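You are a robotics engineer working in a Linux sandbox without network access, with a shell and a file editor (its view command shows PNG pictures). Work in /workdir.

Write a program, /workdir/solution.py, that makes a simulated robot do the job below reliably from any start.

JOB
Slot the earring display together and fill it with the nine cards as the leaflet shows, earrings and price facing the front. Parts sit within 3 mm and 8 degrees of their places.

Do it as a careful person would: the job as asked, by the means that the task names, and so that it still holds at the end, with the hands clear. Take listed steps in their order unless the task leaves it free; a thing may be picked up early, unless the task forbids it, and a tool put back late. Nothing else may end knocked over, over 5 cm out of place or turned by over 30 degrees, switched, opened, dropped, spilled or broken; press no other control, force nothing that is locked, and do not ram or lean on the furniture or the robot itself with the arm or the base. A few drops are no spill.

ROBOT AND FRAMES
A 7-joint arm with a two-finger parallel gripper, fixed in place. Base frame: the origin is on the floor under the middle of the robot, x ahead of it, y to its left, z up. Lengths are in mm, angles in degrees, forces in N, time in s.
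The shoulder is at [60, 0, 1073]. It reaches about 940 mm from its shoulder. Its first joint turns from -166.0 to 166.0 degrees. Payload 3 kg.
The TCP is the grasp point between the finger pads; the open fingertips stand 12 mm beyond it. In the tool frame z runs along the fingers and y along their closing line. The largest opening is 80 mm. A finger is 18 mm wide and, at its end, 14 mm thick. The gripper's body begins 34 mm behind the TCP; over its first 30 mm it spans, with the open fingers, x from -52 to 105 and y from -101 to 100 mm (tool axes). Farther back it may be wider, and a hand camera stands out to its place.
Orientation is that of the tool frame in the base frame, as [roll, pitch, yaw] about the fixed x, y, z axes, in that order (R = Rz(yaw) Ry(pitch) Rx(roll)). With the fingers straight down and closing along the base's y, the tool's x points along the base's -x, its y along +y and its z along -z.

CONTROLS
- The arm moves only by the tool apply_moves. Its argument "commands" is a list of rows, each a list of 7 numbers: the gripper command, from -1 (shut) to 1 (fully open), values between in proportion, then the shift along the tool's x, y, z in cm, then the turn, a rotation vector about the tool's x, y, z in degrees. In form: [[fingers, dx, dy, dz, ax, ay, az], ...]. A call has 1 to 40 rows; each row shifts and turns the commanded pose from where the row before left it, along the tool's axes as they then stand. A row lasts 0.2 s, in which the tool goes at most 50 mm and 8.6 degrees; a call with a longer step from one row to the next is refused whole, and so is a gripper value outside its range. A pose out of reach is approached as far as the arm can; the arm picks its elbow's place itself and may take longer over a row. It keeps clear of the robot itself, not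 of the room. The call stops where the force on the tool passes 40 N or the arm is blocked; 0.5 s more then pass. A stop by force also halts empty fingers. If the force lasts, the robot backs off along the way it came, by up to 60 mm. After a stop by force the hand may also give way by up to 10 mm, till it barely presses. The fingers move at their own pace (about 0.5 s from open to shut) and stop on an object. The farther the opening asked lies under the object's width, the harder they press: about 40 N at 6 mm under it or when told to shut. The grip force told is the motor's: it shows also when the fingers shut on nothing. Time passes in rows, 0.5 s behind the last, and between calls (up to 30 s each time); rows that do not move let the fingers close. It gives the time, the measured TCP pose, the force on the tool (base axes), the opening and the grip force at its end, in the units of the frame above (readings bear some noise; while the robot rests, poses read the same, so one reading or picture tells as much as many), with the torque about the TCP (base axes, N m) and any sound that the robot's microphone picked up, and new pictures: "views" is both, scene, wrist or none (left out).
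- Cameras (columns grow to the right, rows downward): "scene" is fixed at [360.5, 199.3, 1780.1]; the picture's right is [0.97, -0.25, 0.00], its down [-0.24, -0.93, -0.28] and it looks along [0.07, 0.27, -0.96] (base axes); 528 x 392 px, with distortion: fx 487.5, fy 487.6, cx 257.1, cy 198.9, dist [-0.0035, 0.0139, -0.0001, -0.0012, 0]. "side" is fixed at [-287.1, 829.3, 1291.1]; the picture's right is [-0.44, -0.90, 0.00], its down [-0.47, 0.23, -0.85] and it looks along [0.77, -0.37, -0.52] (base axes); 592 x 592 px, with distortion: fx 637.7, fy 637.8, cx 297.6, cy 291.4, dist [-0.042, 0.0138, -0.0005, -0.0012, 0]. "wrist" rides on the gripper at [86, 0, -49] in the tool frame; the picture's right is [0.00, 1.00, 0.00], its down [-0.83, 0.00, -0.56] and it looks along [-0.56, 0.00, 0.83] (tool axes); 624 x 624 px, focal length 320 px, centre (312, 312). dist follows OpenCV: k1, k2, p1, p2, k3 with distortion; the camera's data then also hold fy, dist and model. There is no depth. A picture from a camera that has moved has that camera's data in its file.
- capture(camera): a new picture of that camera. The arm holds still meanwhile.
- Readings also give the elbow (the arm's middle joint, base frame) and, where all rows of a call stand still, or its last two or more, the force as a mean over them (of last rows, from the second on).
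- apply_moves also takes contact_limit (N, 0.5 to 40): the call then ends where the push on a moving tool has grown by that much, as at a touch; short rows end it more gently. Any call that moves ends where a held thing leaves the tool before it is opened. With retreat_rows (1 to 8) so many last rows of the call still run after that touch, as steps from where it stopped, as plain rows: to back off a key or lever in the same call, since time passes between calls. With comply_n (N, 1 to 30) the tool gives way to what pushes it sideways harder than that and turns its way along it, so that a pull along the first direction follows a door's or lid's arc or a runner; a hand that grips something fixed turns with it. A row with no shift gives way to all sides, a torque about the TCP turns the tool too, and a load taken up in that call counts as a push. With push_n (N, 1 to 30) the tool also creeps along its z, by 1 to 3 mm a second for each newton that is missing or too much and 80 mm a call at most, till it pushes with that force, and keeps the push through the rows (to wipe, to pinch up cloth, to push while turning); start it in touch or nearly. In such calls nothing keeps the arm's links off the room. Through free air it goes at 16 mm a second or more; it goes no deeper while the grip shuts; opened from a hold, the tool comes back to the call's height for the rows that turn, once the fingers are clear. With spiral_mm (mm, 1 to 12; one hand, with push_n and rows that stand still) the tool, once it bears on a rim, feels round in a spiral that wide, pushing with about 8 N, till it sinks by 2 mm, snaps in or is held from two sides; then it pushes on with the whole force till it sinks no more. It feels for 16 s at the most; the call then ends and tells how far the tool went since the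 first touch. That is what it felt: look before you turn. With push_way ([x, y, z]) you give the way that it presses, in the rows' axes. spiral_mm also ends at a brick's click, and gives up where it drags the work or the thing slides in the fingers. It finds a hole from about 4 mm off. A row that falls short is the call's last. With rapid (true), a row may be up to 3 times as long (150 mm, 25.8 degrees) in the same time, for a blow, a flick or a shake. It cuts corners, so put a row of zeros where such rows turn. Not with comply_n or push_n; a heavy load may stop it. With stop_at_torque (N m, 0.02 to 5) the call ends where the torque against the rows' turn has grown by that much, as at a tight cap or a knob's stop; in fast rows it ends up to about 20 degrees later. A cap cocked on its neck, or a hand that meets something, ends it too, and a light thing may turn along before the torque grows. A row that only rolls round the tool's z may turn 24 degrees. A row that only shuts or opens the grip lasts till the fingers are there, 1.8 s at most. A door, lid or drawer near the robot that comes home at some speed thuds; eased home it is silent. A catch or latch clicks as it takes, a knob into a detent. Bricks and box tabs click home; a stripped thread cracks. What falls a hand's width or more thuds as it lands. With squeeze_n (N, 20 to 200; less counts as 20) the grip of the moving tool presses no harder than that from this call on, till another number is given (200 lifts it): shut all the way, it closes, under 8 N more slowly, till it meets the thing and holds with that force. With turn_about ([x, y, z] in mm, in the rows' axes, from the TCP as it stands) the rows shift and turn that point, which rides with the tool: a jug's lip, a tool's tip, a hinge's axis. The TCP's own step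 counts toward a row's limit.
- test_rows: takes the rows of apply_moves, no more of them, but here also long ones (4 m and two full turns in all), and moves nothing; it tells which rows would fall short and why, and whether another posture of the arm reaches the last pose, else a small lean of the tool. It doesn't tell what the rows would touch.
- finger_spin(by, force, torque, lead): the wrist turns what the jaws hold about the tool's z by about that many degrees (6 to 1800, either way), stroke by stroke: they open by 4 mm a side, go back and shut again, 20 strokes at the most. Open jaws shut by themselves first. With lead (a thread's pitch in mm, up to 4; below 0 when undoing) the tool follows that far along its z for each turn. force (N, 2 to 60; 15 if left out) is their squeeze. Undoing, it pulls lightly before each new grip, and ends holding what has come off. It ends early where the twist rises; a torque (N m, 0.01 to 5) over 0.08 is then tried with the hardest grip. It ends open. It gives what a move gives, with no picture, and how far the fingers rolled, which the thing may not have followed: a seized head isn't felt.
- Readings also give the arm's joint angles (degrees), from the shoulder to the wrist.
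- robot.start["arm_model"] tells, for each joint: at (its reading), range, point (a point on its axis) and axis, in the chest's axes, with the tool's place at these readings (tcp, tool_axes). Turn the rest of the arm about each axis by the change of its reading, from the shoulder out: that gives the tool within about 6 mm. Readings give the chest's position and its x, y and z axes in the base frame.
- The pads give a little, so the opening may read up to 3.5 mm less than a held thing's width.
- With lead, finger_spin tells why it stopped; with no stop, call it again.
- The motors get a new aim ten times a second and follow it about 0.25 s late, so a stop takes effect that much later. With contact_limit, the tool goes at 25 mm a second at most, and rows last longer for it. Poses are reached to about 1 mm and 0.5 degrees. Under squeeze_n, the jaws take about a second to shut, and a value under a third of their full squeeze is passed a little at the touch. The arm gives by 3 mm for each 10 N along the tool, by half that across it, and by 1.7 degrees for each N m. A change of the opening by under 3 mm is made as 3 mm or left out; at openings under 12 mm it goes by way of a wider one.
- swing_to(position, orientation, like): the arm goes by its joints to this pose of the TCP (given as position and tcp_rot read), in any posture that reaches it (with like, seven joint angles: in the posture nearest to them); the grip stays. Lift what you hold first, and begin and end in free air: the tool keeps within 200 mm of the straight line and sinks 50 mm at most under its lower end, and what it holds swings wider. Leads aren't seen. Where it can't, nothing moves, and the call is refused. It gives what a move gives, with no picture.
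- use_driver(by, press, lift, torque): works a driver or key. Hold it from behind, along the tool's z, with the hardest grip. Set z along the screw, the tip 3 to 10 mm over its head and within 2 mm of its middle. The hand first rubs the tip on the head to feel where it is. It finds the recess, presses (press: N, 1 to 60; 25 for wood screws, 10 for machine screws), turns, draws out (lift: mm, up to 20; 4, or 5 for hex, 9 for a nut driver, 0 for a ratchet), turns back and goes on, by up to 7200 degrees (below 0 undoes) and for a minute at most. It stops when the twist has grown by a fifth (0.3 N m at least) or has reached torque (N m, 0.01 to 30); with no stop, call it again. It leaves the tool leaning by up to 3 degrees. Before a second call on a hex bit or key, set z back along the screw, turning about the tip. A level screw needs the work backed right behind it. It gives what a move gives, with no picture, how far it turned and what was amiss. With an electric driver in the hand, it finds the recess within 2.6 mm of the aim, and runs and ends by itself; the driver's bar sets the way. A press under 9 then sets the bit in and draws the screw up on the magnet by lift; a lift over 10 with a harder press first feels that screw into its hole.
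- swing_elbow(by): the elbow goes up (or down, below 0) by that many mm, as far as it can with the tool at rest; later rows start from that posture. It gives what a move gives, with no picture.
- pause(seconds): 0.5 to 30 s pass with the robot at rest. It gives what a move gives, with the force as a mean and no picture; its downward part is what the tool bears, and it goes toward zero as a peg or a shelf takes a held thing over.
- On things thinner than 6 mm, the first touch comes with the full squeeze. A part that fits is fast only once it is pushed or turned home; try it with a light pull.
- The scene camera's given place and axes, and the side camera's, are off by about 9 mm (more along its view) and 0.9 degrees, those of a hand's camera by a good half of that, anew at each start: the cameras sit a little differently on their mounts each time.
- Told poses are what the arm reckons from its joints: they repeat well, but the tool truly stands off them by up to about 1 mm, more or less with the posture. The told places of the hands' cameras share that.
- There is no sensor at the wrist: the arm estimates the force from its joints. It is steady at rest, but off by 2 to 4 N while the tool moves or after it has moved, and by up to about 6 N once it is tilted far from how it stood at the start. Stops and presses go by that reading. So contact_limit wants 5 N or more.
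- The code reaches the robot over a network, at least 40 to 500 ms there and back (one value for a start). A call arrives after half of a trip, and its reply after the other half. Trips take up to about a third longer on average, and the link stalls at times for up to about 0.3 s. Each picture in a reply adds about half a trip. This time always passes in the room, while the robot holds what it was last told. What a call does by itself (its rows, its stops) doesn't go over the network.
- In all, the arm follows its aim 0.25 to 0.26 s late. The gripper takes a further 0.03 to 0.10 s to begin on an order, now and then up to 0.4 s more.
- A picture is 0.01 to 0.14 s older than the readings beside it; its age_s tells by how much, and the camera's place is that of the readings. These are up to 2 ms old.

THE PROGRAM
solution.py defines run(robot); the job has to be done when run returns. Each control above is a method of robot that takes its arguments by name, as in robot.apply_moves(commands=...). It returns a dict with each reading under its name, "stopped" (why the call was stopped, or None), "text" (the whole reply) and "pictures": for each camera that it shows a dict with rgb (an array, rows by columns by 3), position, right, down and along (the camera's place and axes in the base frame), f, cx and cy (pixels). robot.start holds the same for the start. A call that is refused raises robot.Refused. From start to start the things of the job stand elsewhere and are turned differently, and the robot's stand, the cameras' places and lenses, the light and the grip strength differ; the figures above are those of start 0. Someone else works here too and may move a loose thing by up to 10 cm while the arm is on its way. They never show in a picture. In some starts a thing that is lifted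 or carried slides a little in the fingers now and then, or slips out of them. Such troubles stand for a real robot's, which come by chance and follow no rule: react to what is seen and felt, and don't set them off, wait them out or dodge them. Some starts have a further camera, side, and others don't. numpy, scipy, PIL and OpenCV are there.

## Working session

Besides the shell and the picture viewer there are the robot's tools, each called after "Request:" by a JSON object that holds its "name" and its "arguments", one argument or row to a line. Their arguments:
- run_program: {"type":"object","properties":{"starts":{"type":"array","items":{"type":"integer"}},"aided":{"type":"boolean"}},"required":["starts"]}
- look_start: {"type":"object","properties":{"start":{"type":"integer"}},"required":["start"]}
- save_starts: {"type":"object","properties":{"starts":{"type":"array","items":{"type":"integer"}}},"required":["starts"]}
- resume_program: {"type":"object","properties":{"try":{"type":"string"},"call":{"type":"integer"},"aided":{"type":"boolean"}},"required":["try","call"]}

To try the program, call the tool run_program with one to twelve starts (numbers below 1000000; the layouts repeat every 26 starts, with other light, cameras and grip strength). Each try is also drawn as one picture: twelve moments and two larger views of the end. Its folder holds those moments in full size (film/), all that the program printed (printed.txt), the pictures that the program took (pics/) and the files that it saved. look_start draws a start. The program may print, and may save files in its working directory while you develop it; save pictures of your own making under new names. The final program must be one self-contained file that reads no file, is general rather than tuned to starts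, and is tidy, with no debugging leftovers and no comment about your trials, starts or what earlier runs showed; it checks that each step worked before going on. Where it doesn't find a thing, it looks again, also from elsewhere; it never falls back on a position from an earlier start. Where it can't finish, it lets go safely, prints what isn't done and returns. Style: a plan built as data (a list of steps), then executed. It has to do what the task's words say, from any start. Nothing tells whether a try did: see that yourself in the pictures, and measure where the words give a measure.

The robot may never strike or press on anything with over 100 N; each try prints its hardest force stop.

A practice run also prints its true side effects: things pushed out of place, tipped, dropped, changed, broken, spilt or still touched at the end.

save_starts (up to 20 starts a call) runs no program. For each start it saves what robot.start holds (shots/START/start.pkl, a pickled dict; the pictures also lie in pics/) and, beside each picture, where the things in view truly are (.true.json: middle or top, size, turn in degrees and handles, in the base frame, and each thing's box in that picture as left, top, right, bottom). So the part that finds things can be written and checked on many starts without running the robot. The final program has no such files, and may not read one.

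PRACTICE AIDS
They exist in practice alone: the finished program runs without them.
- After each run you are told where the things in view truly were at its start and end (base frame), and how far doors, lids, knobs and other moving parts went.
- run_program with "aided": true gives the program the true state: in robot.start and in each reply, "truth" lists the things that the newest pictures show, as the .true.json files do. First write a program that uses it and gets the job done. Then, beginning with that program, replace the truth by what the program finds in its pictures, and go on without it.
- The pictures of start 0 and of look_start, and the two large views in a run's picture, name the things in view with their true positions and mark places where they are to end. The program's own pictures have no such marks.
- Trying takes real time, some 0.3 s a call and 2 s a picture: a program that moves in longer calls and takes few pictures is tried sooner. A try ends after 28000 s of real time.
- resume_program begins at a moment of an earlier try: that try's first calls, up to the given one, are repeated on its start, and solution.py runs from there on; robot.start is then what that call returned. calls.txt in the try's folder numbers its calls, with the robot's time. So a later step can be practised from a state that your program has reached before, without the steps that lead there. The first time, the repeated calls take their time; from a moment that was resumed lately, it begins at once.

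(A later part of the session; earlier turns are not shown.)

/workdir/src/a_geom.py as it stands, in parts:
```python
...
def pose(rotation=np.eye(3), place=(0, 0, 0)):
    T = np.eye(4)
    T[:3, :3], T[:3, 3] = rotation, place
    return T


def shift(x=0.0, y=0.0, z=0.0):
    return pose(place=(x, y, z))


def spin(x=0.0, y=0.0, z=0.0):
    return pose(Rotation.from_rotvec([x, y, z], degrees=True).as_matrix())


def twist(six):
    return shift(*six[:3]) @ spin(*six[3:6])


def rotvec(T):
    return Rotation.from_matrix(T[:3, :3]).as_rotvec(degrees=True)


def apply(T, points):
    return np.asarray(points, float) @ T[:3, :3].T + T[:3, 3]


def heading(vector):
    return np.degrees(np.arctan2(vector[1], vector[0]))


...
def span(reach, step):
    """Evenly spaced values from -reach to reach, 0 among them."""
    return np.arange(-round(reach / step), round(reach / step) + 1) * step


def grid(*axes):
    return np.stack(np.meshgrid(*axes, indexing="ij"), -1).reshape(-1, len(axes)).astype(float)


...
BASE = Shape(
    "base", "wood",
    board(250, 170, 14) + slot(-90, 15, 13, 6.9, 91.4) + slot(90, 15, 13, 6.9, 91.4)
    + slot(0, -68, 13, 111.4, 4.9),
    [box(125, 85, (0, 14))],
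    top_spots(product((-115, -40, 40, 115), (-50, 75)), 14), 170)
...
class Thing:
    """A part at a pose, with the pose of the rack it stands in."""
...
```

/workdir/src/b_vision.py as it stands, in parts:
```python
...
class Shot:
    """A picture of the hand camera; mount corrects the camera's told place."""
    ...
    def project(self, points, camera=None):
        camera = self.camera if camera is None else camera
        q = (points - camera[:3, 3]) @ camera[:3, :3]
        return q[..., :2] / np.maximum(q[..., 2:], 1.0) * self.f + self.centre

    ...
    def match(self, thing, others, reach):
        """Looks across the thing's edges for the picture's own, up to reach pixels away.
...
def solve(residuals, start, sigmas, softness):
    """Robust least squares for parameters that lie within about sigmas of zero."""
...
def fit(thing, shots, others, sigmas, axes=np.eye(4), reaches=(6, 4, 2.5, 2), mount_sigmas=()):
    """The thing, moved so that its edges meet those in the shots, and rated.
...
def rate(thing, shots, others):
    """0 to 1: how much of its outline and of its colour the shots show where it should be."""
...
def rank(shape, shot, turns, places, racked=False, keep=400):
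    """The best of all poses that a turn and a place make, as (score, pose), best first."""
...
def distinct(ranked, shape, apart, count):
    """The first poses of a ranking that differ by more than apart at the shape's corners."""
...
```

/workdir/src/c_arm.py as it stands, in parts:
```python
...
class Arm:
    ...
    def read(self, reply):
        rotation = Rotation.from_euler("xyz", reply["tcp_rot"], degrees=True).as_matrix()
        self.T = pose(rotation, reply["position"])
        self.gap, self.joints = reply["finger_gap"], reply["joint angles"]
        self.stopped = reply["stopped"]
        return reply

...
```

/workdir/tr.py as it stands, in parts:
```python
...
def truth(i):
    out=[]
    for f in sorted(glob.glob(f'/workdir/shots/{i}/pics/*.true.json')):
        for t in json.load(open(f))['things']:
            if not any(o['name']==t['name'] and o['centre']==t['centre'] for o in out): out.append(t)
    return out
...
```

```bash
cd /workdir && cat src/b_vision.py src/c_arm.py
```

```text
# ---------------------------------------------------------------- seeing

def told_camera(picture):
    u, _, vt = np.linalg.svd(np.array([picture[k] for k in ("right", "down", "along")]).T)
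    return pose(u @ vt, picture["position"])


def blocked(eye, points, solids, margin):
    """Which points have one of the solids, grown by margin, in their line of sight."""
    hit = np.zeros(len(points), bool)
    for T, boxes in solids:
        back = inv(T)
        start = apply(back, eye)
        ray = apply(back, points) - start
        ray = np.where(np.abs(ray) < 1e-9, 1e-9, ray)[:, None]
        a, b = (boxes[:, 0] - margin - start) / ray, (boxes[:, 1] + margin - start) / ray
        near, far = np.minimum(a, b).max(2), np.maximum(a, b).min(2)
        hit |= ((near < far) & (near < 1) & (far > 0)).any(1)
    return hit


class Shot:
    """A picture of the hand camera; mount corrects the camera's told place."""

    def __init__(self, picture, tool, gap, mount):
        self.rgb, self.f = picture["rgb"], picture["f"]
        self.centre = np.array([picture["cx"], picture["cy"]]) - 0.5
        self.size = np.array(self.rgb.shape[1::-1])
        self.told, self.tool, self.mount = told_camera(picture), tool, mount
        self.fingers = (tool, finger_boxes(gap))
        self.soft = cv2.GaussianBlur(self.rgb.astype(np.float32), (0, 0), 0.7)
        self.cache = {}

    @property
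    def camera(self):
        return self.told @ self.mount

    def project(self, points, camera=None):
        camera = self.camera if camera is None else camera
        q = (points - camera[:3, 3]) @ camera[:3, :3]
        return q[..., :2] / np.maximum(q[..., 2:], 1.0) * self.f + self.centre

    def inside(self, pixels, border=4):
        return ((pixels > border) & (pixels < self.size - 1 - border)).all(-1)

    def lookup(self, image, pixels, *layer):
        x, y = np.moveaxis(np.clip(np.rint(pixels), 0, self.size - 1).astype(int), -1, 0)
        return image[(*layer, y, x)]

    def mask(self, colour):
        if colour not in self.cache:
            self.cache[colour] = colour_mask(self.rgb, colour)
        return self.cache[colour]

    def edge_maps(self):
        """For eight directions: how strong an edge runs that way near each pixel (0 to 1)."""
        if "edges" not in self.cache:
            image = np.log(cv2.GaussianBlur(self.soft, (0, 0), 0.6) + 25)
            gx, gy = (cv2.Sobel(image, cv2.CV_32F, *d) / 4 for d in ((1, 0), (0, 1)))
            xx, yy, xy = (gx * gx).sum(2), (gy * gy).sum(2), (gx * gy).sum(2)
            strength, way = np.sqrt(xx + yy), np.arctan2(2 * xy, xx - yy) / 2 + np.pi / 2
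            strength = np.clip((strength - 0.04) / 0.2, 0, 1)
            maps = [strength * np.clip(np.cos(2 * (way - k * np.pi / 8)) * 2.5 - 1.3, 0, 1)
                    for k in range(8)]
            self.cache["edges"] = np.array([cv2.GaussianBlur(
                cv2.dilate(m.astype(np.float32), np.ones((3, 3))), (0, 0), 1.0) for m in maps])
        return self.cache["edges"]

    def facing(self, shape, points, n1, n2):
        """Which edge points show, by their faces, and which of them lie on the outline."""
        sight = self.camera[:3, 3] - points
        sight /= norm(sight, axis=-1, keepdims=True)
        a, b = (sight * n1).sum(-1), (sight * n2).sum(-1)
        outline = (a > 0) != (b > 0)
        return (outline if shape.smooth else outline | (np.minimum(a, b) > 0.08)), outline

    def open_to_view(self, thing, points, others):
        eye = self.camera[:3, 3]
        rack = [(thing.T, thing.shape.holder[None])] if thing.racked else []
        seen = self.inside(self.project(points))
        seen &= ~blocked(eye, points, [self.fingers] + others + rack, 1.2)
        return seen if thing.shape.smooth else seen & ~blocked(eye, points, [thing.solid], -0.75 if
                                                               thing.shape.width > 2 else -0.3)

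    def match(self, thing, others, reach):
        """Looks across the thing's edges for the picture's own, up to reach pixels away.

        Gives the edge points in the thing's frame, the pixels found, the directions across,
        which were found, and which lie on the outline.
        """
        shape = thing.shape
        local, along, n1, n2 = shape.samples(np.clip(shape.radius / 25, 1.5, 3.0))
        R = thing.T[:3, :3].T
        points = apply(thing.T, local)
        shown, outline = self.facing(shape, points, n1 @ R, n2 @ R)
        shown[shown] = self.open_to_view(thing, points[shown], others)
        local, points, along = local[shown], points[shown], along[shown] @ R
        if not len(local):
            return local, np.zeros((0, 2)), np.zeros((0, 2)), shown[shown], shown[shown]
        pixels = self.project(points)
        way = self.project(points + 0.1 * along) - pixels
        way /= norm(way, axis=1, keepdims=True) + 1e-9
        across = way[:, ::-1] * (-1, 1)
        t = span(reach + 1, 0.5)
        line = pixels[:, None] + t[:, None] * across[:, None]
        profile = sum(cv2.remap(self.soft, (line + k * way[:, None]).astype(np.float32), None,
                                cv2.INTER_LINEAR, borderMode=cv2.BORDER_REPLICATE)
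                      for k in (-1, 0, 1)) / 3
        slope, t = norm(profile[:, 2:] - profile[:, :-2], axis=2), t[2:-2]
        a, b, c = slope[:, :-2], slope[:, 1:-1], slope[:, 2:]
        peaks = np.where((b >= a) & (b >= c), np.sqrt(b) * np.exp(-(t / reach) ** 2 * 0.7), 0)
        i, k = np.arange(len(b)), peaks.argmax(1)
        a, b, c = a[i, k], b[i, k], c[i, k]
        found = (peaks[i, k] > 0) & (b > 5)
        offset = t[k] + 0.25 * (a - c) / np.minimum(a - 2 * b + c, -1e-6)
        return local, pixels + np.where(found, offset, 0)[:, None] * across, across, found, \
            outline[shown]


def solve(residuals, start, sigmas, softness):
    """Robust least squares for parameters that lie within about sigmas of zero."""
    x, sigmas = np.array(start, float), np.asarray(sigmas, float)
    for _ in range(4):
        r = residuals(x)
        J = np.array([(residuals(x + 0.01 * e) - r) / 0.01 for e in np.eye(len(x))]).T
        w = 1 / (1 + (r / softness) ** 2) / (4 * softness ** 2)
        x -= np.linalg.solve(J.T @ (J * w[:, None]) + np.diag(sigmas ** -2),
                             J.T @ (w * r) + x / sigmas ** 2)
    return x


def fit(thing, shots, others, sigmas, axes=np.eye(4), reaches=(6, 4, 2.5, 2), mount_sigmas=()):
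    """The thing, moved so that its edges meet those in the shots, and rated.

    It shifts along and turns about the axes of the given frame, each by about sigmas. With
    mount_sigmas the correction of the camera's mount is fitted too and left in the shots.
    """
    pivot = pose(axes[:3, :3], thing.middle)
    rest, mount = inv(pivot) @ thing.T, shots[0].mount
    x = np.zeros(6 + len(mount_sigmas))
    result = Thing(thing.shape, thing.T, thing.racked)
    for reach in reaches:
        matches = [shot.match(result, others, reach) for shot in shots]

        def residuals(x):
            T = pivot @ twist(x) @ rest
            fix = mount @ twist(x[6:]) if len(x) > 6 else mount
            return np.concatenate([
                ((shot.project(apply(T, local), shot.told @ fix) - pixels) * across).sum(1)[found]
                for shot, (local, pixels, across, found, _) in zip(shots, matches)])

        x = solve(residuals, x, [*sigmas, *mount_sigmas], max(0.45, reach / 4))
        result.T = pivot @ twist(x) @ rest
        for shot in shots if len(x) > 6 else ():
            shot.mount = mount @ twist(x[6:])
    result.quality = rate(result, shots, others)
    return result


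def rate(thing, shots, others):
    """0 to 1: how much of its outline and of its colour the shots show where it should be."""
    hits, colours = [], []
    for shot in shots:
        local, pixels, across, found, outline = shot.match(thing, others, 2.5)
        near = np.abs(((shot.project(apply(thing.T, local)) - pixels) * across).sum(1)) < 1.2
        layer = np.rint(np.arctan2(across[:, 0], -across[:, 1]) / (np.pi / 8)).astype(int) % 8
        strong = np.clip(shot.lookup(shot.edge_maps(), pixels, layer) * 3, 0, 1)
        hits += list((found * near * strong)[outline])
        points = apply(thing.T, thing.shape.spots[:, 0])
        sight = shot.camera[:3, 3] - points
        shown = (sight * (thing.shape.spots[:, 1] @ thing.T[:3, :3].T)).sum(1) > \
            0.15 * norm(sight, axis=1)
        shown &= shot.open_to_view(thing, points, others)
        colours += list(shot.lookup(shot.mask(thing.shape.colour), shot.project(points))[shown])
    if len(hits) < 12:
        return 0.0
    return float(np.mean(hits) * min(1, (sum(colours) + 0.5) / (0.8 * len(colours) + 0.5)))


def rank(shape, shot, turns, places, racked=False, keep=400):
    """The best of all poses that a turn and a place make, as (score, pose), best first."""
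    local, along, n1, n2 = shape.samples(max(6.0, shape.radius / 8))
    if racked:
        free = local[:, 2] > shape.holder[1, 2] + 1
        local, along, n1, n2 = local[free], along[free], n1[free], n2[free]
    places = places[shot.inside(shot.project(places), -40)]
    eye, best = shot.camera[:3, 3], []
    for turn in turns:
        R = turn[:3, :3].T
        points = places[:, None] + apply(turn, shape.spots[:, 0])
        sight = eye - points
        shown = (sight * (shape.spots[:, 1] @ R)).sum(2) > 0.1 * norm(sight, axis=2)
        pixels = shot.project(points)
        shown &= shot.inside(pixels)
        colour = (shot.lookup(shot.mask(shape.colour), pixels) & shown).sum(1) / \
            np.maximum(shown.sum(1), 2.5)
        likely = np.flatnonzero(colour > 0.55)
        for part in np.array_split(likely, len(likely) // 2000 + 1):
            points = places[part, None] + apply(turn, local)
            shown, _ = shot.facing(shape, points, n1 @ R, n2 @ R)
            row, column = np.nonzero(shown)
            pixels = shot.project(points[shown])
            way = shot.project(points[shown] + 0.5 * (along @ R)[column]) - pixels
            layer = np.rint(np.arctan2(way[:, 1], way[:, 0]) / (np.pi / 8)).astype(int) % 8
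            edge = shot.lookup(shot.edge_maps(), pixels, layer) * shot.inside(pixels)
            score = np.bincount(row, edge, len(part)) / np.maximum(shown.sum(1), 1)
            score *= 0.5 + 0.5 * colour[part]
            best += [(score[i], shift(*places[part[i]]) @ turn) for i in np.argsort(-score)[:keep]]
    return sorted(best, key=lambda b: -b[0])


def distinct(ranked, shape, apart, count):
    """The first poses of a ranking that differ by more than apart at the shape's corners."""
    chosen, marks = [], []
    ends = np.array([shape.middle, shape.middle + (0, 0, 20)])
    for _, T in ranked[:3000]:
        mark = apply(T, ends)
        if all(norm(mark - m, axis=1).max() > apart for m in marks):
            chosen.append(T)
            marks.append(mark)
            if len(chosen) == count:
                break
    return chosen


TRAY_X, TRAY_Y = (-392, 392), (-130, 112)
TABLE_DROP = 9


def find_tray(picture):
    """Roughly the tray's frame and how well it fits, from a fixed camera's picture.

    The tray shows as a blue mat with the pale base in its middle and its front to the robot.
    """
    step, camera = 6.0, told_camera(picture)
    masks = [colour_mask(picture["rgb"], c).astype(np.float32) for c in ("mat", "wood")]
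    xs = span(1100, step)
    offsets = grid(span(450, step), span(450, step))
    side = len(span(450, step))

    def seen_from_above(z):
        q = apply(inv(camera), grid(xs, xs, [z]))
        flat = q[:, :2] / np.maximum(q[:, 2:], 1)
        r2 = np.minimum((flat ** 2).sum(1, keepdims=True), 1)
        k = picture.get("dist", (0, 0))
        pixels = flat * (1 + k[0] * r2 + k[1] * r2 ** 2) * picture["f"] \
            + (picture["cx"], picture["cy"])
        pixels = pixels.reshape(len(xs), len(xs), 2).astype(np.float32)
        return [cv2.remap(m, pixels, None, cv2.INTER_LINEAR) for m in masks]

    def best_at(z, yaws):
        mat, wood = seen_from_above(z)
        results = []
        for yaw in yaws:
            u, v = (offsets @ spin(z=yaw)[:2, :2]).T.reshape(2, side, side)
            out = np.maximum(np.abs(u) - TRAY_X[1], np.maximum(TRAY_Y[0] - v, v - TRAY_Y[1])) + 5
            base = (np.abs(u) < 125) & (np.abs(v) < 85)
            on_mat = 1.0 * (out < 0) - 2.5 * base - 2.0 * ((out > 0) & (out < 40))
            on_wood = 1.0 * base - 1.0 * ((np.abs(u) < 150) & (out < 0) & ~base)
            score = fftconvolve(mat, on_mat[::-1, ::-1], "same") \
                + fftconvolve(wood, on_wood[::-1, ::-1], "same")
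            i, j = np.unravel_index(score.argmax(), score.shape)
            T = shift(xs[i], xs[j], z) @ spin(z=yaw)
            if T[:2, 1] @ T[:2, 3] > 0:
                results.append((score[i, j] / (out < 0).sum(), yaw, T))
        return max(results, key=lambda r: r[0], default=(0, 0, np.eye(4)))

    _, yaw, _ = max((best_at(z, range(0, 360, 6)) for z in (650, 800)), key=lambda r: r[0])
    score, _, T = max((best_at(z, yaw + span(4.5, 1.5)) for z in range(550, 951, 20)),
                      key=lambda r: r[0])
    return T, score


# ---------------------------------------------------------------- moving

DOWN = spin(y=180)
WRIST_MIDDLE = -45.0


def hand(x, y, z, yaw=0.0, pitch=0.0):
    """A pose of the tool, fingers down. At yaw 0 they close along x and the camera looks to +y.

    A positive pitch raises the camera's side of the hand.
    """
    return shift(x, y, z) @ spin(z=yaw + 90) @ DOWN @ spin(y=pitch)


class Arm:
    def __init__(self, robot):
        self.robot, self.mount = robot, np.eye(4)
        self.opening = robot.start["finger_gap"]
        self.read(robot.start)

    def read(self, reply):
        rotation = Rotation.from_euler("xyz", reply["tcp_rot"], degrees=True).as_matrix()
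        self.T = pose(rotation, reply["position"])
        self.gap, self.joints = reply["finger_gap"], reply["joint angles"]
        self.stopped = reply["stopped"]
        return reply

    def yaw_to(self, start, goal):
        """The turn about the vertical that leaves the last joint nearest its middle, and how near."""
        yaw = heading(goal[:3, 1]) - heading(start[:3, 1])
        joint = self.joints[6] + wrap(heading(goal[:3, 3]) - heading(self.T[:3, 3])) \
            - wrap(heading(start[:3, 1]) - heading(self.T[:3, 1]))
        off = wrap(joint - yaw - WRIST_MIDDLE)
        return joint - off - WRIST_MIDDLE, abs(off)

    def rows(self, goals, step=40.0, eased=True):
        path = [self.T]
        for goal in goals:
            start = path[-1]
            yaw, _ = self.yaw_to(start, goal)
            lean = rotvec(inv(start) @ spin(z=-yaw) @ goal)
            way = goal[:3, 3] - start[:3, 3]
            size = max(norm(way) / step, (abs(yaw) + norm(lean)) / 8.0)
            count = max(1, int(np.ceil(size * (1.3 if eased else 1))))
            for t in np.arange(1, count + 1) / count:
                t -= 0.3 * eased * np.sin(2 * np.pi * t) / (2 * np.pi)
                rotation = (spin(z=yaw * t) @ start @ spin(*lean * t))[:3, :3]
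                path.append(pose(rotation, start[:3, 3] + way * t))
        steps = [inv(a) @ b for a, b in zip(path, path[1:])]
        return [[self.opening / 40 - 1, *map(float, s[:3, 3] / 10), *map(float, rotvec(s))]
                for s in steps]

    def send(self, rows, **options):
        for first in range(0, len(rows), 40):
            self.read(self.robot.apply_moves(commands=rows[first:first + 40], **options))
            if self.stopped:
                break
        return not self.stopped

    def move(self, *goals, step=40.0):
        """Goes through the poses in free air; tells whether it got to the last."""
        return self.send(self.rows(goals, step)) and self.is_at(goals[-1])

    def feel(self, goal, limit):
        """Goes slowly to the pose; tells whether it got there without a touch."""
        return self.send(self.rows([goal], 5.0, eased=False), contact_limit=limit)

    def is_at(self, goal):
        miss = inv(goal) @ self.T
        return norm(miss[:3, 3]) < 6 and norm(rotvec(miss)) < 3

    def can_reach(self, *goals):
        reply = self.robot.test_rows(commands=self.rows(goals, 400.0, eased=False)[:40])
        return reply

    def settle(self, goal, tip, within=0.3, tries=5):
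        """Nudges the tool until the point tip (tool frame) is level over its place in the goal."""
        for _ in range(tries):
            miss = apply(goal, tip) - apply(self.T, tip)
            lean = rotvec(goal @ inv(self.T))
            if norm(miss[:2]) < within and abs(miss[2]) < 1 and np.abs(lean).max() < 0.45:
                return
            lean = np.where(np.abs(lean) > 0.25, lean, 0)
            about = shift(*apply(self.T, tip))
            self.move(shift(*0.75 * miss) @ about @ spin(*0.75 * lean) @ inv(about) @ self.T)

    def grip(self, opening):
        self.opening = float(np.clip(opening, 0, 80))
        self.send([[self.opening / 40 - 1, 0, 0, 0, 0, 0, 0]])

    def shot(self):
        picture = self.robot.capture(camera="wrist")["pictures"]["wrist"]
        return Shot(picture, self.T, self.gap, self.mount)
```

```bash
cd /workdir && cat dev/hooks.py dev/explore.py dev/mont.py tr.py; nproc; free -g
```

```text
# ======== development hooks
import pickle as _pk
_n=[0]
_shot=Arm.shot
def _save_shot(self):
    s=_shot(self); _n[0]+=1; s.n=_n[0]
    _pk.dump(dict(pic=dict(rgb=s.rgb,f=s.f,cx=312.,cy=312.,position=s.told[:3,3],right=s.told[:3,0],down=s.told[:3,1],along=s.told[:3,2]),tool=s.tool,gap=self.gap,mount=self.mount),open(f's{_n[0]:03d}.pkl','wb'))
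    return s
Arm.shot=_save_shot

def run(robot):
    arm=Arm(robot)
    D,score=find_tray(robot.start['pictures']['scene'])
    for a in (45,-45):
        if score>0.35: break
        T0=arm.T; r=norm(T0[:2,3])
        arm.move(spin(z=a)@shift(*(T0[:2,3]*(360/r-1)),30)@T0)
        D,score=find_tray(robot.capture(camera='scene')['pictures']['scene']); print('again',score)
    print(score)
    arm.move(D@hand(0,-20,270)); s0=arm.shot()
    ranked=rank(BASE,s0,[D@shift(*-apply(inv(D),[0,0,0])*0)@spin(z=a)-pose(np.zeros((3,3)),D[:3,3])+np.diag([0,0,0,1.]) for a in span(4.5,1.5)],apply(D,grid(span(45,3),span(45,3),span(60,6))))
    fits=[fit(Thing(BASE,T),[s0],[],(10,10,10,1,1,3)) for T in distinct(ranked,BASE,4,4)]
    base=max(fits,key=lambda t:t.quality); print([round(f.quality,2) for f in fits]); D=base.T
    shots=[s0]
    for H in (hand(0,-15,120),hand(0,20,105,0,20),hand(20,0,140,90),hand(10,0,105,90,25),hand(0,10,150,170)):
        arm.move(D@H); shots.append(arm.shot())
    base=fit(base,shots,[],(10,10,10,1,1,3),reaches=(14,10,6,3,2,2),mount_sigmas=(5,5,5,.6,.6,.6))
    arm.mount=shots[0].mount; D=base.T
    print('base',D[:3,3].round(2),rotvec(D).round(2),base.quality,'mount',arm.mount[:3,3].round(2),rotvec(arm.mount).round(2))
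    _pk.dump((D,arm.mount),open('cal.pkl','wb'))
    for H in (hand(0,-20,230),hand(-290,-20,230),hand(-290,-40,150),hand(0,-20,230),hand(250,-30,220),hand(430,-30,200),hand(450,30,150,45),hand(440,40,140,90)):
        arm.move(D@H); arm.shot(); print(arm.joints,arm.stopped)
    print(arm.can_reach(D@hand(440,40,140,90,-30)))
    print(arm.can_reach(D@hand(740,340,140,90,30)))
import sys,glob
from PIL import Image
def mont(fs,out,cols=2,size=936,rot=True):
    ims=[Image.open(f) for f in fs]
    rows=(len(ims)+cols-1)//cols
    M=Image.new('RGB',(cols*size,rows*size))
    for i,im in enumerate(ims):
        if rot: im=im.rotate(180)
        M.paste(im.resize((size,size),Image.LANCZOS),((i%cols)*size,(i//cols)*size))
    M.save(out)
if __name__=='__main__':
    d=sys.argv[1]; out=sys.argv[2]; cols=int(sys.argv[3]); size=int(sys.argv[4])
    mont([f'{d}/pics/{int(n):03d}_wrist.png' for n in sys.argv[5:]],out,cols,size)
import json,glob,pickle,numpy as np
def truth(i):
    out=[]
    for f in sorted(glob.glob(f'/workdir/shots/{i}/pics/*.true.json')):
        for t in json.load(open(f))['things']:
            if not any(o['name']==t['name'] and o['centre']==t['centre'] for o in out): out.append(t)
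    return out
if __name__=='__main__':
  for i in range(26):
    T=truth(i); s=pickle.load(open(f'shots/{i}/start.pkl','rb'))
    pl=[t for t in T if 'plaque' in t['name']][0]
    a=np.radians(pl['yaw']); R=np.array([[np.cos(a),np.sin(a)],[-np.sin(a),np.cos(a)]])
    o=np.array(pl['centre'][:2])
    print(i,'plq',pl['centre'],pl['yaw'],'tcp',s['position'],s['tcp_rot'],'chest',s['chest position'],list(s['pictures']), 'robot in mat',np.round(R@(-o)))
    L=[]
    for t in T:
        if 'card' in t['name'] or 'plaque' in t['name']: continue
        p=R@(np.array(t['centre'][:2])-o)
        L.append(f"{t['name'].split()[-1]}({p[0]:.0f},{p[1]:.0f},{(t['yaw']-pl['yaw']+180)%360-180:.0f})")
    print('    ',' '.join(sorted(L)))
2
               total        used        free      shared  buff/cache   available
Mem:               3           0           3           0           0           3
Swap:              0           0           0
```

```bash
cd /workdir && ls runs runs/007_start17 runs/007_start17/pics && for s in 13 17 18 22 23 25; do echo $s; cat runs/007_start$s/printed.txt | head -4; done; python3 - <<'E'
import pickle,numpy as np
from PIL import Image
ims=[]
for s in (13,17,18,22,23,25):
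    d=pickle.load(open(f'runs/007_start{s}/s012.pkl','rb'))
    ims.append(d['pic']['rgb'][::-1,::-1])
M=np.vstack([np.hstack(ims[:3]),np.hstack(ims[3:])])
Image.fromarray(M).save('v1.png')
E
```

```text
runs:
003_start0
004_start0
005_start0
006_start0
007_start10
007_start13
007_start17
007_start18
007_start20
007_start22
007_start23
007_start25

runs/007_start17:
cal.pkl
calls.txt
film
film.png
pics
printed.txt
s001.pkl
s002.pkl
s003.pkl
s004.pkl
s005.pkl
s006.pkl
s007.pkl
s008.pkl
s009.pkl
s010.pkl
s011.pkl
s012.pkl
s013.pkl
s014.pkl
solution.py

runs/007_start17/pics:
000_scene.json
000_scene.png
000_side.json
000_side.png
000_wrist.json
000_wrist.png
002_wrist.json
002_wrist.png
005_wrist.json
005_wrist.png
007_wrist.json
007_wrist.png
010_wrist.json
010_wrist.png
012_wrist.json
012_wrist.png
015_wrist.json
015_wrist.png
018_wrist.json
018_wrist.png
020_wrist.json
020_wrist.png
022_wrist.json
022_wrist.png
025_wrist.json
025_wrist.png
027_wrist.json
027_wrist.png
029_wrist.json
029_wrist.png
032_wrist.json
032_wrist.png
034_wrist.json
034_wrist.png
13
0.42631599475609994
[1.0, 1.0, 1.0, 1.0]
base [412.43 525.67 757.91] [ 1.000e-01 -2.000e-02 -4.495e+01] 0.9837194681167603 mount [ 6.11  0.16 -5.2 ] [-0.49 -0.45 -0.02]
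[53.6, 15.9, 3.0, 110.2, -0.7, 53.8, 11.7] None
17
0.5910923271297163
[1.0, 1.0, 1.0, 1.0]
base [447.01 426.02 759.45] [  0.42  -0.19 -43.38] 0.5750189423561096 mount [-0.53 -0.02 -4.99] [-0.27  0.73 -1.48]
[42.7, 6.3, 5.2, 123.6, -0.7, 49.7, 2.2] None
18
0.5927631420726104
[1.0, 1.0, 1.0, 1.0]
base [446.62 489.56 759.11] [-9.000e-02  4.000e-02 -4.494e+01] 0.9567126631736755 mount [-5.14  3.61 -9.49] [ 0.09 -0.28  0.18]
[31.3, 15.6, 22.0, 111.7, -6.9, 54.3, 11.7] None
22
0.5499989182221943
[1.0, 1.0, 1.0, 1.0]
base [706.9   38.87 755.6 ] [ -0.26   0.55 -89.64] 0.5288000106811523 mount [-0.22  0.06  7.95] [ 0.36  0.32 -0.41]
[18.7, 20.0, -16.8, 105.4, 7.1, 56.3, -1.3] None
23
0.37297856842625965
[1.0, 1.0, 1.0, 1.0]
base [553.73 383.23 757.87] [ -0.12  -0.2  -44.51] 0.9975354075431824 mount [1.92 1.82 0.41] [-0.18  0.25 -0.36]
[44.3, 14.8, -7.0, 111.9, 2.1, 53.4, -9.0] None
25
again 0.40772812932977925
0.40772812932977925
[0.96, 0.96, 0.96, 0.96]
base [411.8  455.01 760.67] [ 2.90e-01  3.00e-02 -4.53e+01] 0.9688834547996521 mount [ 5.21 -3.04 -1.71] [ 0.27 -0.33 -0.1 ]
```

View /workdir/v1.png

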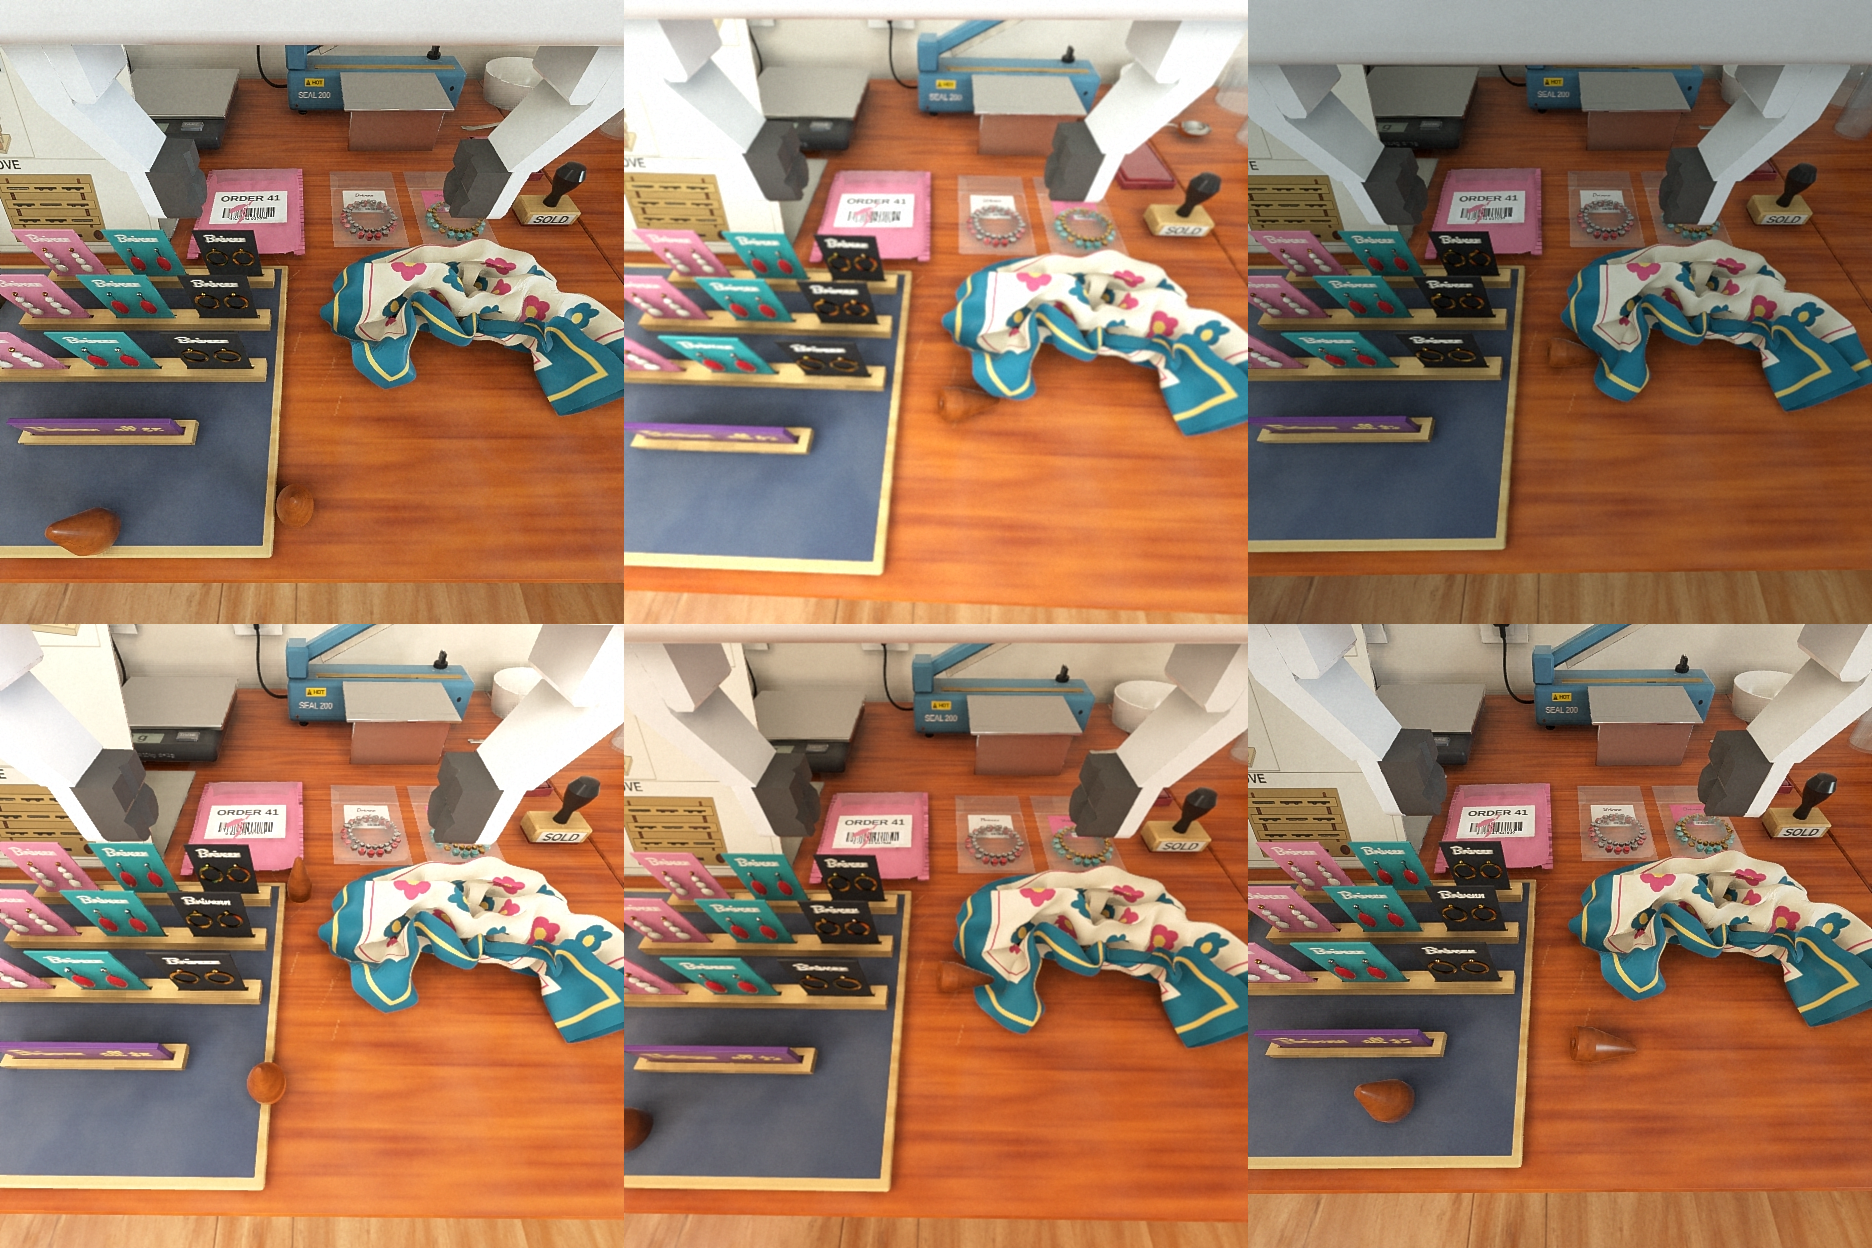

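```bash
cd /workdir && python3 - <<'E'
import pickle,numpy as np
from PIL import Image
ims=[]
for n in (13,14):
  for s in (17,18,23):
    d=pickle.load(open(f'runs/007_start{s}/s{n:03d}.pkl','rb'))
    ims.append(d['pic']['rgb'][::-1,::-1])
M=np.vstack([np.hstack(ims[:3]),np.hstack(ims[3:])])
Image.fromarray(M).save('v1.png')
E
python3 - <<'E'
import sys; sys.path.insert(0,'/workdir')
from tr import truth
import numpy as np
for i in range(26):
    T=truth(i)
    pl=[t for t in T if 'plaque' in t['name']][0]
    a=np.radians(pl['yaw']); R=np.array([[np.cos(a),np.sin(a)],[-np.sin(a),np.cos(a)]])
    o=np.array(pl['centre'][:2])
    print(i,[ (np.round(R@(np.array(t['centre'][:2])-o)+(275,-55)).tolist(), round(t['centre'][2]),t.get('tilt'),round(t['yaw']-pl['yaw'])) for t in T if 'cone' in t['name']])
print([t for t in truth(17) if 'cone' in t['name']])
E
```

```text
0 [([119.0, -119.0], 784, 0, 171)]
1 [([225.0, -111.0], 784, 0, 185)]
2 [([283.0, -93.0], 784, 0, -111)]
3 [([177.0, -48.0], 784, 0, -51)]
4 [([222.0, -117.0], 784, 0, 213)]
5 [([119.0, -124.0], 784, 0, 73)]
6 [([147.0, -117.0], 784, 0, -99)]
7 [([176.0, -104.0], 784, 0, -41)]
8 [([171.0, -108.0], 784, 0, 67)]
9 [([276.0, -127.0], 784, 0, 49)]
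10 [([445.0, 77.0], 763, 88, -84)]
11 [([292.0, -88.0], 784, 0, 220)]
12 [([236.0, -88.0], 784, 0, -81)]
13 [([288.0, -116.0], 784, 0, 175)]
14 [([161.0, -95.0], 784, 0, 165)]
15 [([187.0, -126.0], 784, 0, 121)]
16 [([385.0, -111.0], 784, 0, 74)]
17 [([46.0, -116.0], 784, 0, 26)]
18 [([452.0, 11.0], 759, 104, -31)]
19 [([284.0, -115.0], 784, 0, 107)]
20 [([188.0, -95.0], 784, 0, -66)]
21 [([198.0, -98.0], 784, 0, 34)]
22 [([415.0, 111.0], 775, 0, -41)]
23 [([455.0, 17.0], 759, 104, 118)]
24 [([365.0, -129.0], 784, 0, 91)]
25 [([312.0, -93.0], 784, 0, 101)]
[{'name': 'ring cone', 'centre': [398.0, 305.0, 784.0], 'size': [25.0, 25.0, 50.0], 'yaw': -19.0, 'tilt': 0, 'foot_top_z': [759.0, 809.0], 'box': [215, 189, 225, 199]}]
```

View /workdir/v1.png

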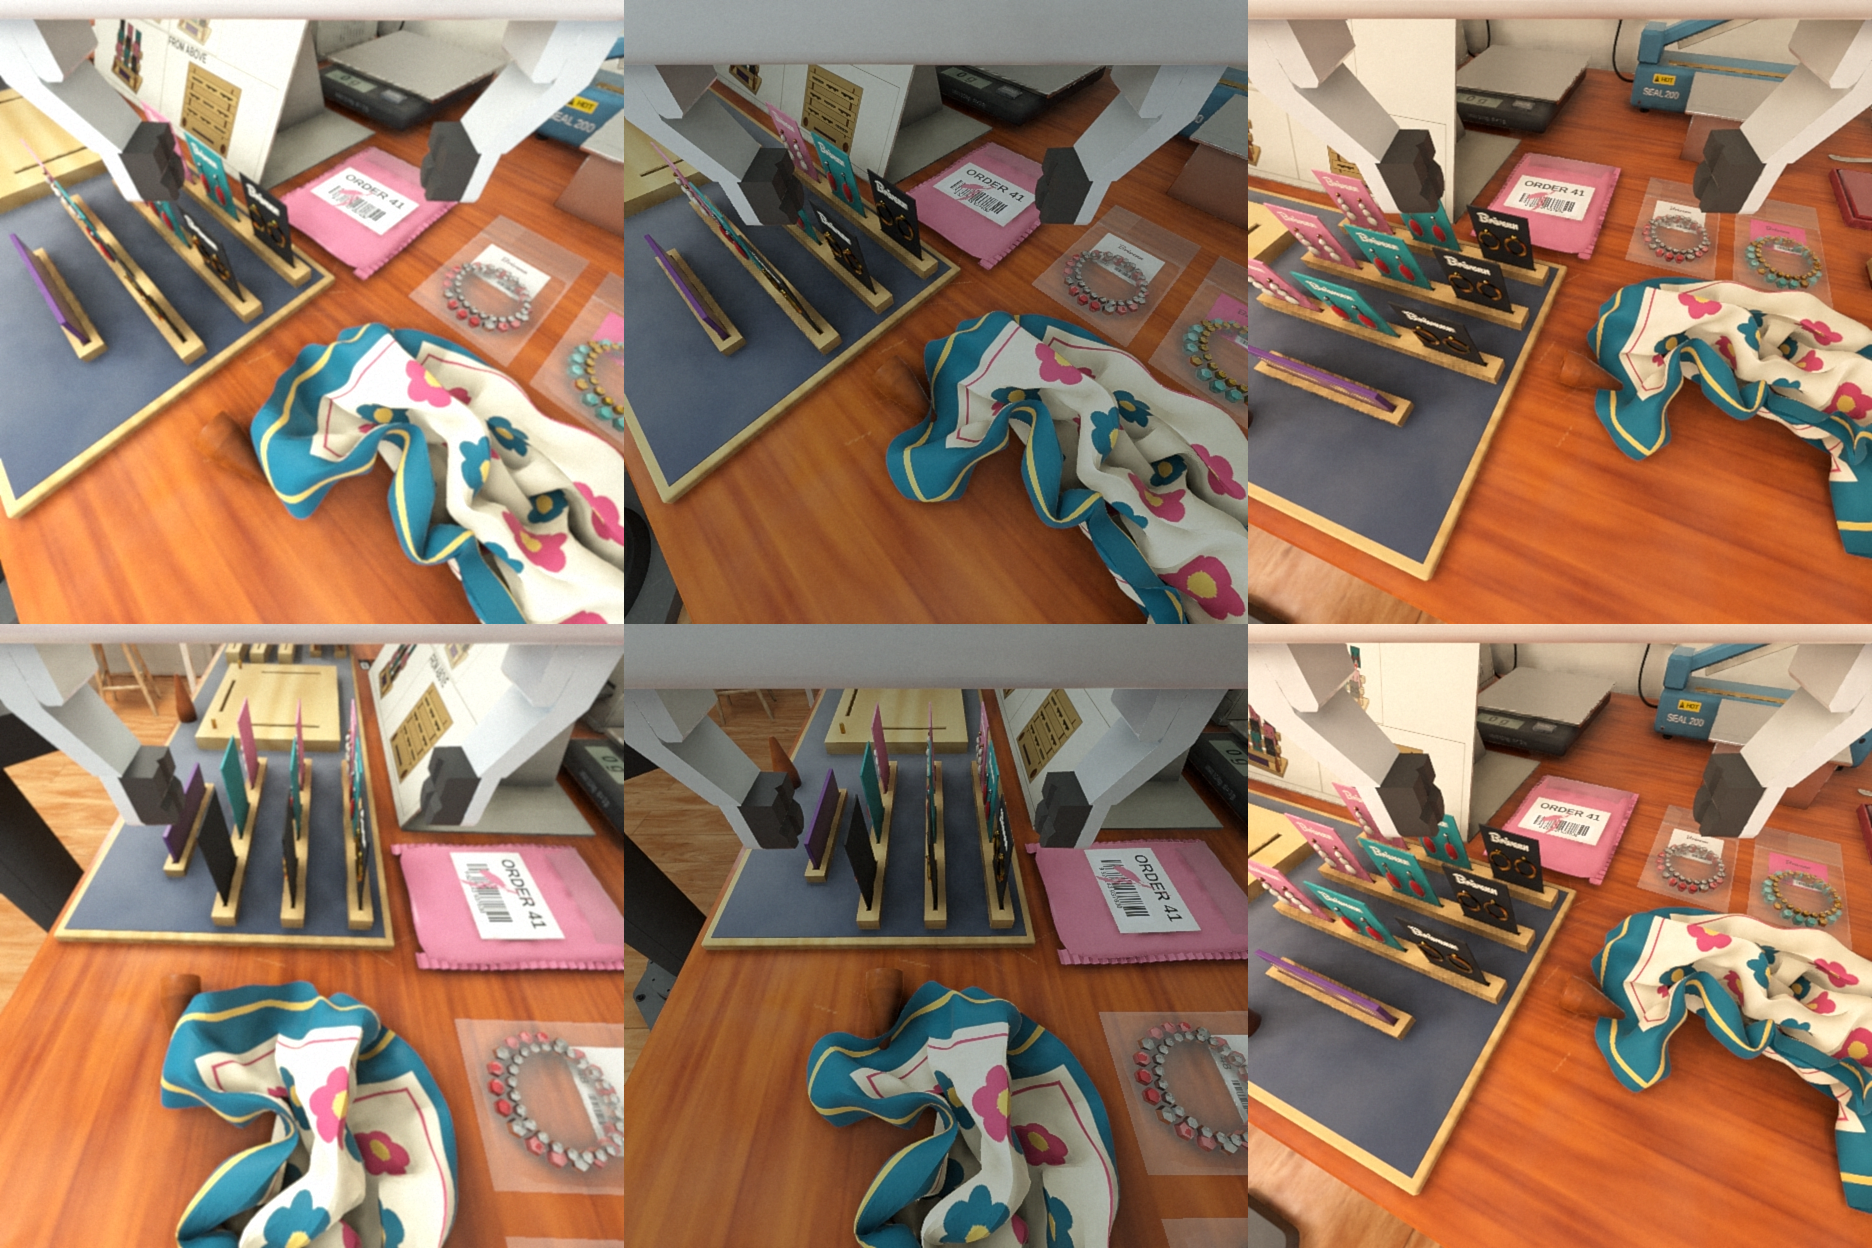

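```bash
cd /workdir && cat > dev/common.py <<'E'
import sys,pickle,time,glob,os
_src=''.join(open('/workdir/src/'+f).read() for f in ('a_geom.py','b_vision.py'))
exec(_src)
np.set_printoptions(precision=2,suppress=True,linewidth=160)
def load(run,n,mount=None):
    d=pickle.load(open(f'/workdir/runs/{run}/s{n:03d}.pkl','rb'))
    s=Shot(d['pic'],d['tool'],d['gap'],d['mount'] if mount is None else mount); s.d=d
    return s
def overlay(shot,things,others=None,scale=2,crop=None,colour=(0,255,0),pts=True):
    im=cv2.resize(shot.rgb,None,fx=scale,fy=scale,interpolation=cv2.INTER_CUBIC)
    for t in things:
        oth=[o.solid for o in things if o is not t] if others is None else others
        local,pix,across,found,outline=shot.match(t,oth,2.5)
        if not len(local): continue
        p=shot.project(apply(t.T,local))
        for q,f,m in zip(p,found,pix):
            ok=f and norm(q-m)<1.2
            cv2.circle(im,tuple(np.rint(((q+.5)*scale-.5)*16).astype(int)),max(12,scale*6),colour if ok else (255,0,0),-1,cv2.LINE_AA,4)
    if crop is not None:
        c=shot.project(np.array(crop[0],float)); r=crop[1]
        x0,y0=np.clip(np.rint(c-r),0,624-2*r).astype(int)
        im=im[y0*scale:(y0+2*r)*scale,x0*scale:(x0+2*r)*scale]
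    return np.ascontiguousarray(im[::-1,::-1])
def sheet(ims,cols,out='/workdir/v1.png'):
    from PIL import Image
    ims=list(ims)
    while len(ims)%cols: ims.append(ims[0]*0)
    Image.fromarray(np.vstack([np.hstack(ims[i:i+cols]) for i in range(0,len(ims),cols)])).save(out)
E
python3 - <<'E'
import re
p='/workdir/src/b_vision.py'
s=open(p).read()
old=s[s.index('def fit(thing'):s.index('def rate(thing')]
new='''def fit(thing, shots, others, sigmas, axes=np.eye(4), reaches=(6, 4, 2.5, 2), mount_sigmas=(),
        firsts=None):
    """The thing, moved so that its edges meet those in the shots, and rated.

    It shifts along and turns about the axes of the given frame, each by about sigmas. With
    mount_sigmas the correction of the camera's mount is fitted too and left in the shots;
    firsts then holds the thing as each shot alone shows it.
    """
    pivot = pose(axes[:3, :3], thing.middle)
    rest, mount = inv(pivot) @ thing.T, shots[0].mount
    x = np.zeros(6 + len(mount_sigmas))
    result = Thing(thing.shape, thing.T, thing.racked)
    for reach in reaches:
        matches = [shot.match(guess, others, reach)
                   for shot, guess in zip(shots, firsts or [result] * len(shots))]

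        def residuals(x):
            T = pivot @ twist(x) @ rest
            fix = mount @ twist(x[6:]) if len(x) > 6 else mount
            return np.concatenate([
                ((shot.project(apply(T, local), shot.told @ fix) - pixels) * across).sum(1)[found]
                for shot, (local, pixels, across, found, _) in zip(shots, matches)])

        for softness in (30, 5, 1) if firsts else (max(0.45, reach / 4),):
            x = solve(residuals, x, [*sigmas, *mount_sigmas], softness)
        result.T, firsts = pivot @ twist(x) @ rest, None
        for shot in shots if len(x) > 6 else ():
            shot.mount = mount @ twist(x[6:])
    result.quality = rate(result, shots, others)
    return result


'''
open(p,'w').write(s.replace(old,new))
E
cat > dev/c1.py <<'E'
exec(open('/workdir/dev/common.py').read())
gam=float(sys.argv[1])
for st in (13,17,18,22,23,25):
    run=f'007_start{st}'; t0=time.time()
    D,_=pickle.load(open(f'runs/{run}/cal.pkl','rb'))
    shots=[load(run,n,np.eye(4)) for n in range(1,7)]
    for s in shots: s.soft=cv2.GaussianBlur(((s.rgb.astype(np.float32)/255)**gam*255).astype(np.float32),(0,0),0.7)
    D=shift(*D[:3,3])@spin(z=heading(D[:3,0]))
    firsts=[]
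    for s in shots:
        ranked=rank(BASE,s,[spin(z=heading(D[:3,0])+a) for a in span(1.5,1.5)],apply(D,grid(span(21,3),span(21,3),span(21,3))))
        fits=[fit(Thing(BASE,T),[s],[],(10,10,10,1.5,1.5,3),reaches=(8,6,4,2.5,2)) for T in distinct(ranked,BASE,4,3)]
        firsts.append(max(fits,key=lambda t:t.quality))
    base=fit(Thing(BASE,D),shots,[],(10,10,10,1,1,3),reaches=(2.5,3,2,2),mount_sigmas=(5,5,5,.6,.6,.6),firsts=firsts)
    m=shots[0].mount
    print(st,np.array([f.quality for f in firsts]),base.T[:3,3],rotvec(base.T),round(base.quality,2),'mount',m[:3,3],rotvec(m),round(time.time()-t0,1))
    out=[]
    for s in shots:
        local,pix,across,found,outline=s.match(base,[],2)
        p=s.project(apply(base.T,local)); c=s.project(base.middle)
        r=((pix-p)*across).sum(1)*np.sign(((p-c)*across).sum(1))
        f=fit(base,[s],[],(2,2,.01,.01,.01,.3),axes=base.T,reaches=(2,2))
        out.append((np.median(r[found&outline]),*(inv(base.T)@f.T)[:2,3]))
    print(np.array(out).T)
E
python3 dev/c1.py 1; python3 dev/c1.py 2.2
```

```text
13 [1.   1.   0.99 1.   0.82 0.98] [412.43 525.67 757.91] [  0.1   -0.02 -44.95] 0.98 mount [ 6.11  0.16 -5.19] [-0.49 -0.45 -0.02] 2.0
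[[-0.08 -0.04  0.23 -0.12 -0.11 -0.03]
 [-0.28  0.07  0.02  0.17 -0.17  0.  ]
 [-0.04  0.03 -0.29  0.13 -0.07 -0.06]]
17 [1.   1.   0.99 1.   0.98 0.93] [447.06 419.17 759.43] [ -0.12  -0.11 -44.98] 0.99 mount [-3.49 -3.13 -7.26] [ 0.04 -0.04 -0.11] 1.8
[[ 0.24 -0.1  -0.05  0.21  0.01  0.06]
 [ 0.29 -0.01  0.09 -0.07  0.04  0.01]
 [-0.14  0.    0.02 -0.11 -0.01  0.05]]
18 [1.   0.93 0.98 1.   0.99 0.98] [446.62 489.56 759.12] [ -0.09   0.04 -44.94] 0.96 mount [-5.14  3.6  -9.49] [ 0.09 -0.28  0.18] 1.7
[[ 0.16 -0.07 -0.14  0.01  0.13  0.18]
 [-0.03  0.01 -0.03  0.02 -0.05  0.02]
 [-0.04  0.02 -0.01  0.03 -0.05 -0.05]]
22 [1.   1.   0.97 1.   1.   1.  ] [713.7   30.05 759.04] [ -0.05   0.02 -90.  ] 0.94 mount [-4.93  6.01  6.75] [-0.01 -0.38 -0.36] 2.1
[[ 0.19  0.05  0.09  0.08 -0.24  0.1 ]
 [ 0.15  0.12 -0.78 -0.05 -0.23  0.14]
 [ 0.01  0.01 -0.12  0.02  0.05  0.02]]
23 [1. 1. 1. 1. 1. 1.] [553.73 383.23 757.88] [ -0.12  -0.2  -44.51] 1.0 mount [1.91 1.82 0.4 ] [-0.18  0.25 -0.36] 2.0
[[ 0.03  0.02  0.14 -0.06 -0.05 -0.03]
 [ 0.46 -0.27  0.11  0.    0.    0.14]
 [ 0.4  -0.05  0.   -0.02  0.03 -0.03]]
25 [0.96 1.   1.   1.   0.99 0.99] [411.81 455.06 760.66] [  0.27   0.03 -45.31] 0.97 mount [ 5.17 -2.98 -1.68] [ 0.27 -0.33 -0.09] 2.0
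[[ 0.13 -0.03 -0.12  0.11 -0.05 -0.14]
 [-0.22 -0.06  0.13  0.07 -0.57  0.14]
 [-0.09  0.03 -0.13  0.24 -0.12  0.1 ]]
13 [1.   1.   1.   1.   0.79 0.98] [412.39 525.51 758.06] [  0.19   0.02 -44.91] 0.99 mount [ 6.24  0.02 -5.44] [-0.51 -0.46 -0.07] 1.9
[[-0.11 -0.03  0.29 -0.16 -0.05 -0.25]
 [-0.28  0.06 -0.03  0.24 -0.16 -0.  ]
 [ 0.02  0.02 -0.27  0.17 -0.07 -0.32]]
17 [1.   1.   0.99 1.   0.97 0.7 ] [447.09 419.09 759.17] [ -0.13  -0.09 -44.91] 0.95 mount [-3.9  -3.21 -7.42] [ 0.03  0.05 -0.14] 1.8
[[-0.02 -0.07 -0.    0.07  0.05 -0.02]
 [ 0.14 -0.03  0.07 -0.1   0.01  0.01]
 [-0.05  0.    0.02 -0.11  0.    0.09]]
18 [1.   0.92 0.98 1.   0.99 0.99] [446.63 489.51 758.98] [ -0.09   0.06 -44.98] 0.95 mount [-5.04  3.56 -9.54] [ 0.09 -0.3   0.21] 1.6
[[ 0.05 -0.05 -0.1  -0.03  0.13  0.08]
 [-0.    0.01 -0.03  0.03 -0.05  0.02]
 [-0.04  0.02 -0.05  0.03 -0.03 -0.11]]
22 [1.   1.   0.97 1.   1.   1.  ] [713.69  30.05 759.03] [ -0.06   0.01 -89.98] 0.94 mount [-5.01  6.14  6.65] [ 0.02 -0.36 -0.37] 2.1
[[ 0.14  0.07  0.07  0.05 -0.23  0.07]
 [ 0.12  0.09 -0.79 -0.01 -0.23  0.16]
 [ 0.03  0.   -0.14  0.02  0.05  0.01]]
23 [1. 1. 1. 1. 1. 1.] [553.75 383.14 757.76] [ -0.08  -0.19 -44.54] 0.99 mount [2.04 1.86 0.24] [-0.16  0.22 -0.33] 1.9
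[[-0.01  0.01  0.26 -0.1  -0.04 -0.1 ]
 [ 0.45 -0.33  0.1   0.02 -0.02  0.16]
 [ 0.44 -0.05 -0.01 -0.04  0.06 -0.05]]
25 [0.88 1.   1.   1.   0.99 0.99] [411.75 454.94 760.49] [  0.31   0.06 -45.3 ] 0.97 mount [ 5.38 -3.35 -1.67] [ 0.22 -0.36 -0.11] 2.0
[[-0.01 -0.05 -0.09  0.11 -0.01 -0.38]
 [-0.18 -0.08  0.09  0.11 -0.47  0.18]
 [-0.    0.04 -0.18  0.28 -0.11 -0.26]]
```

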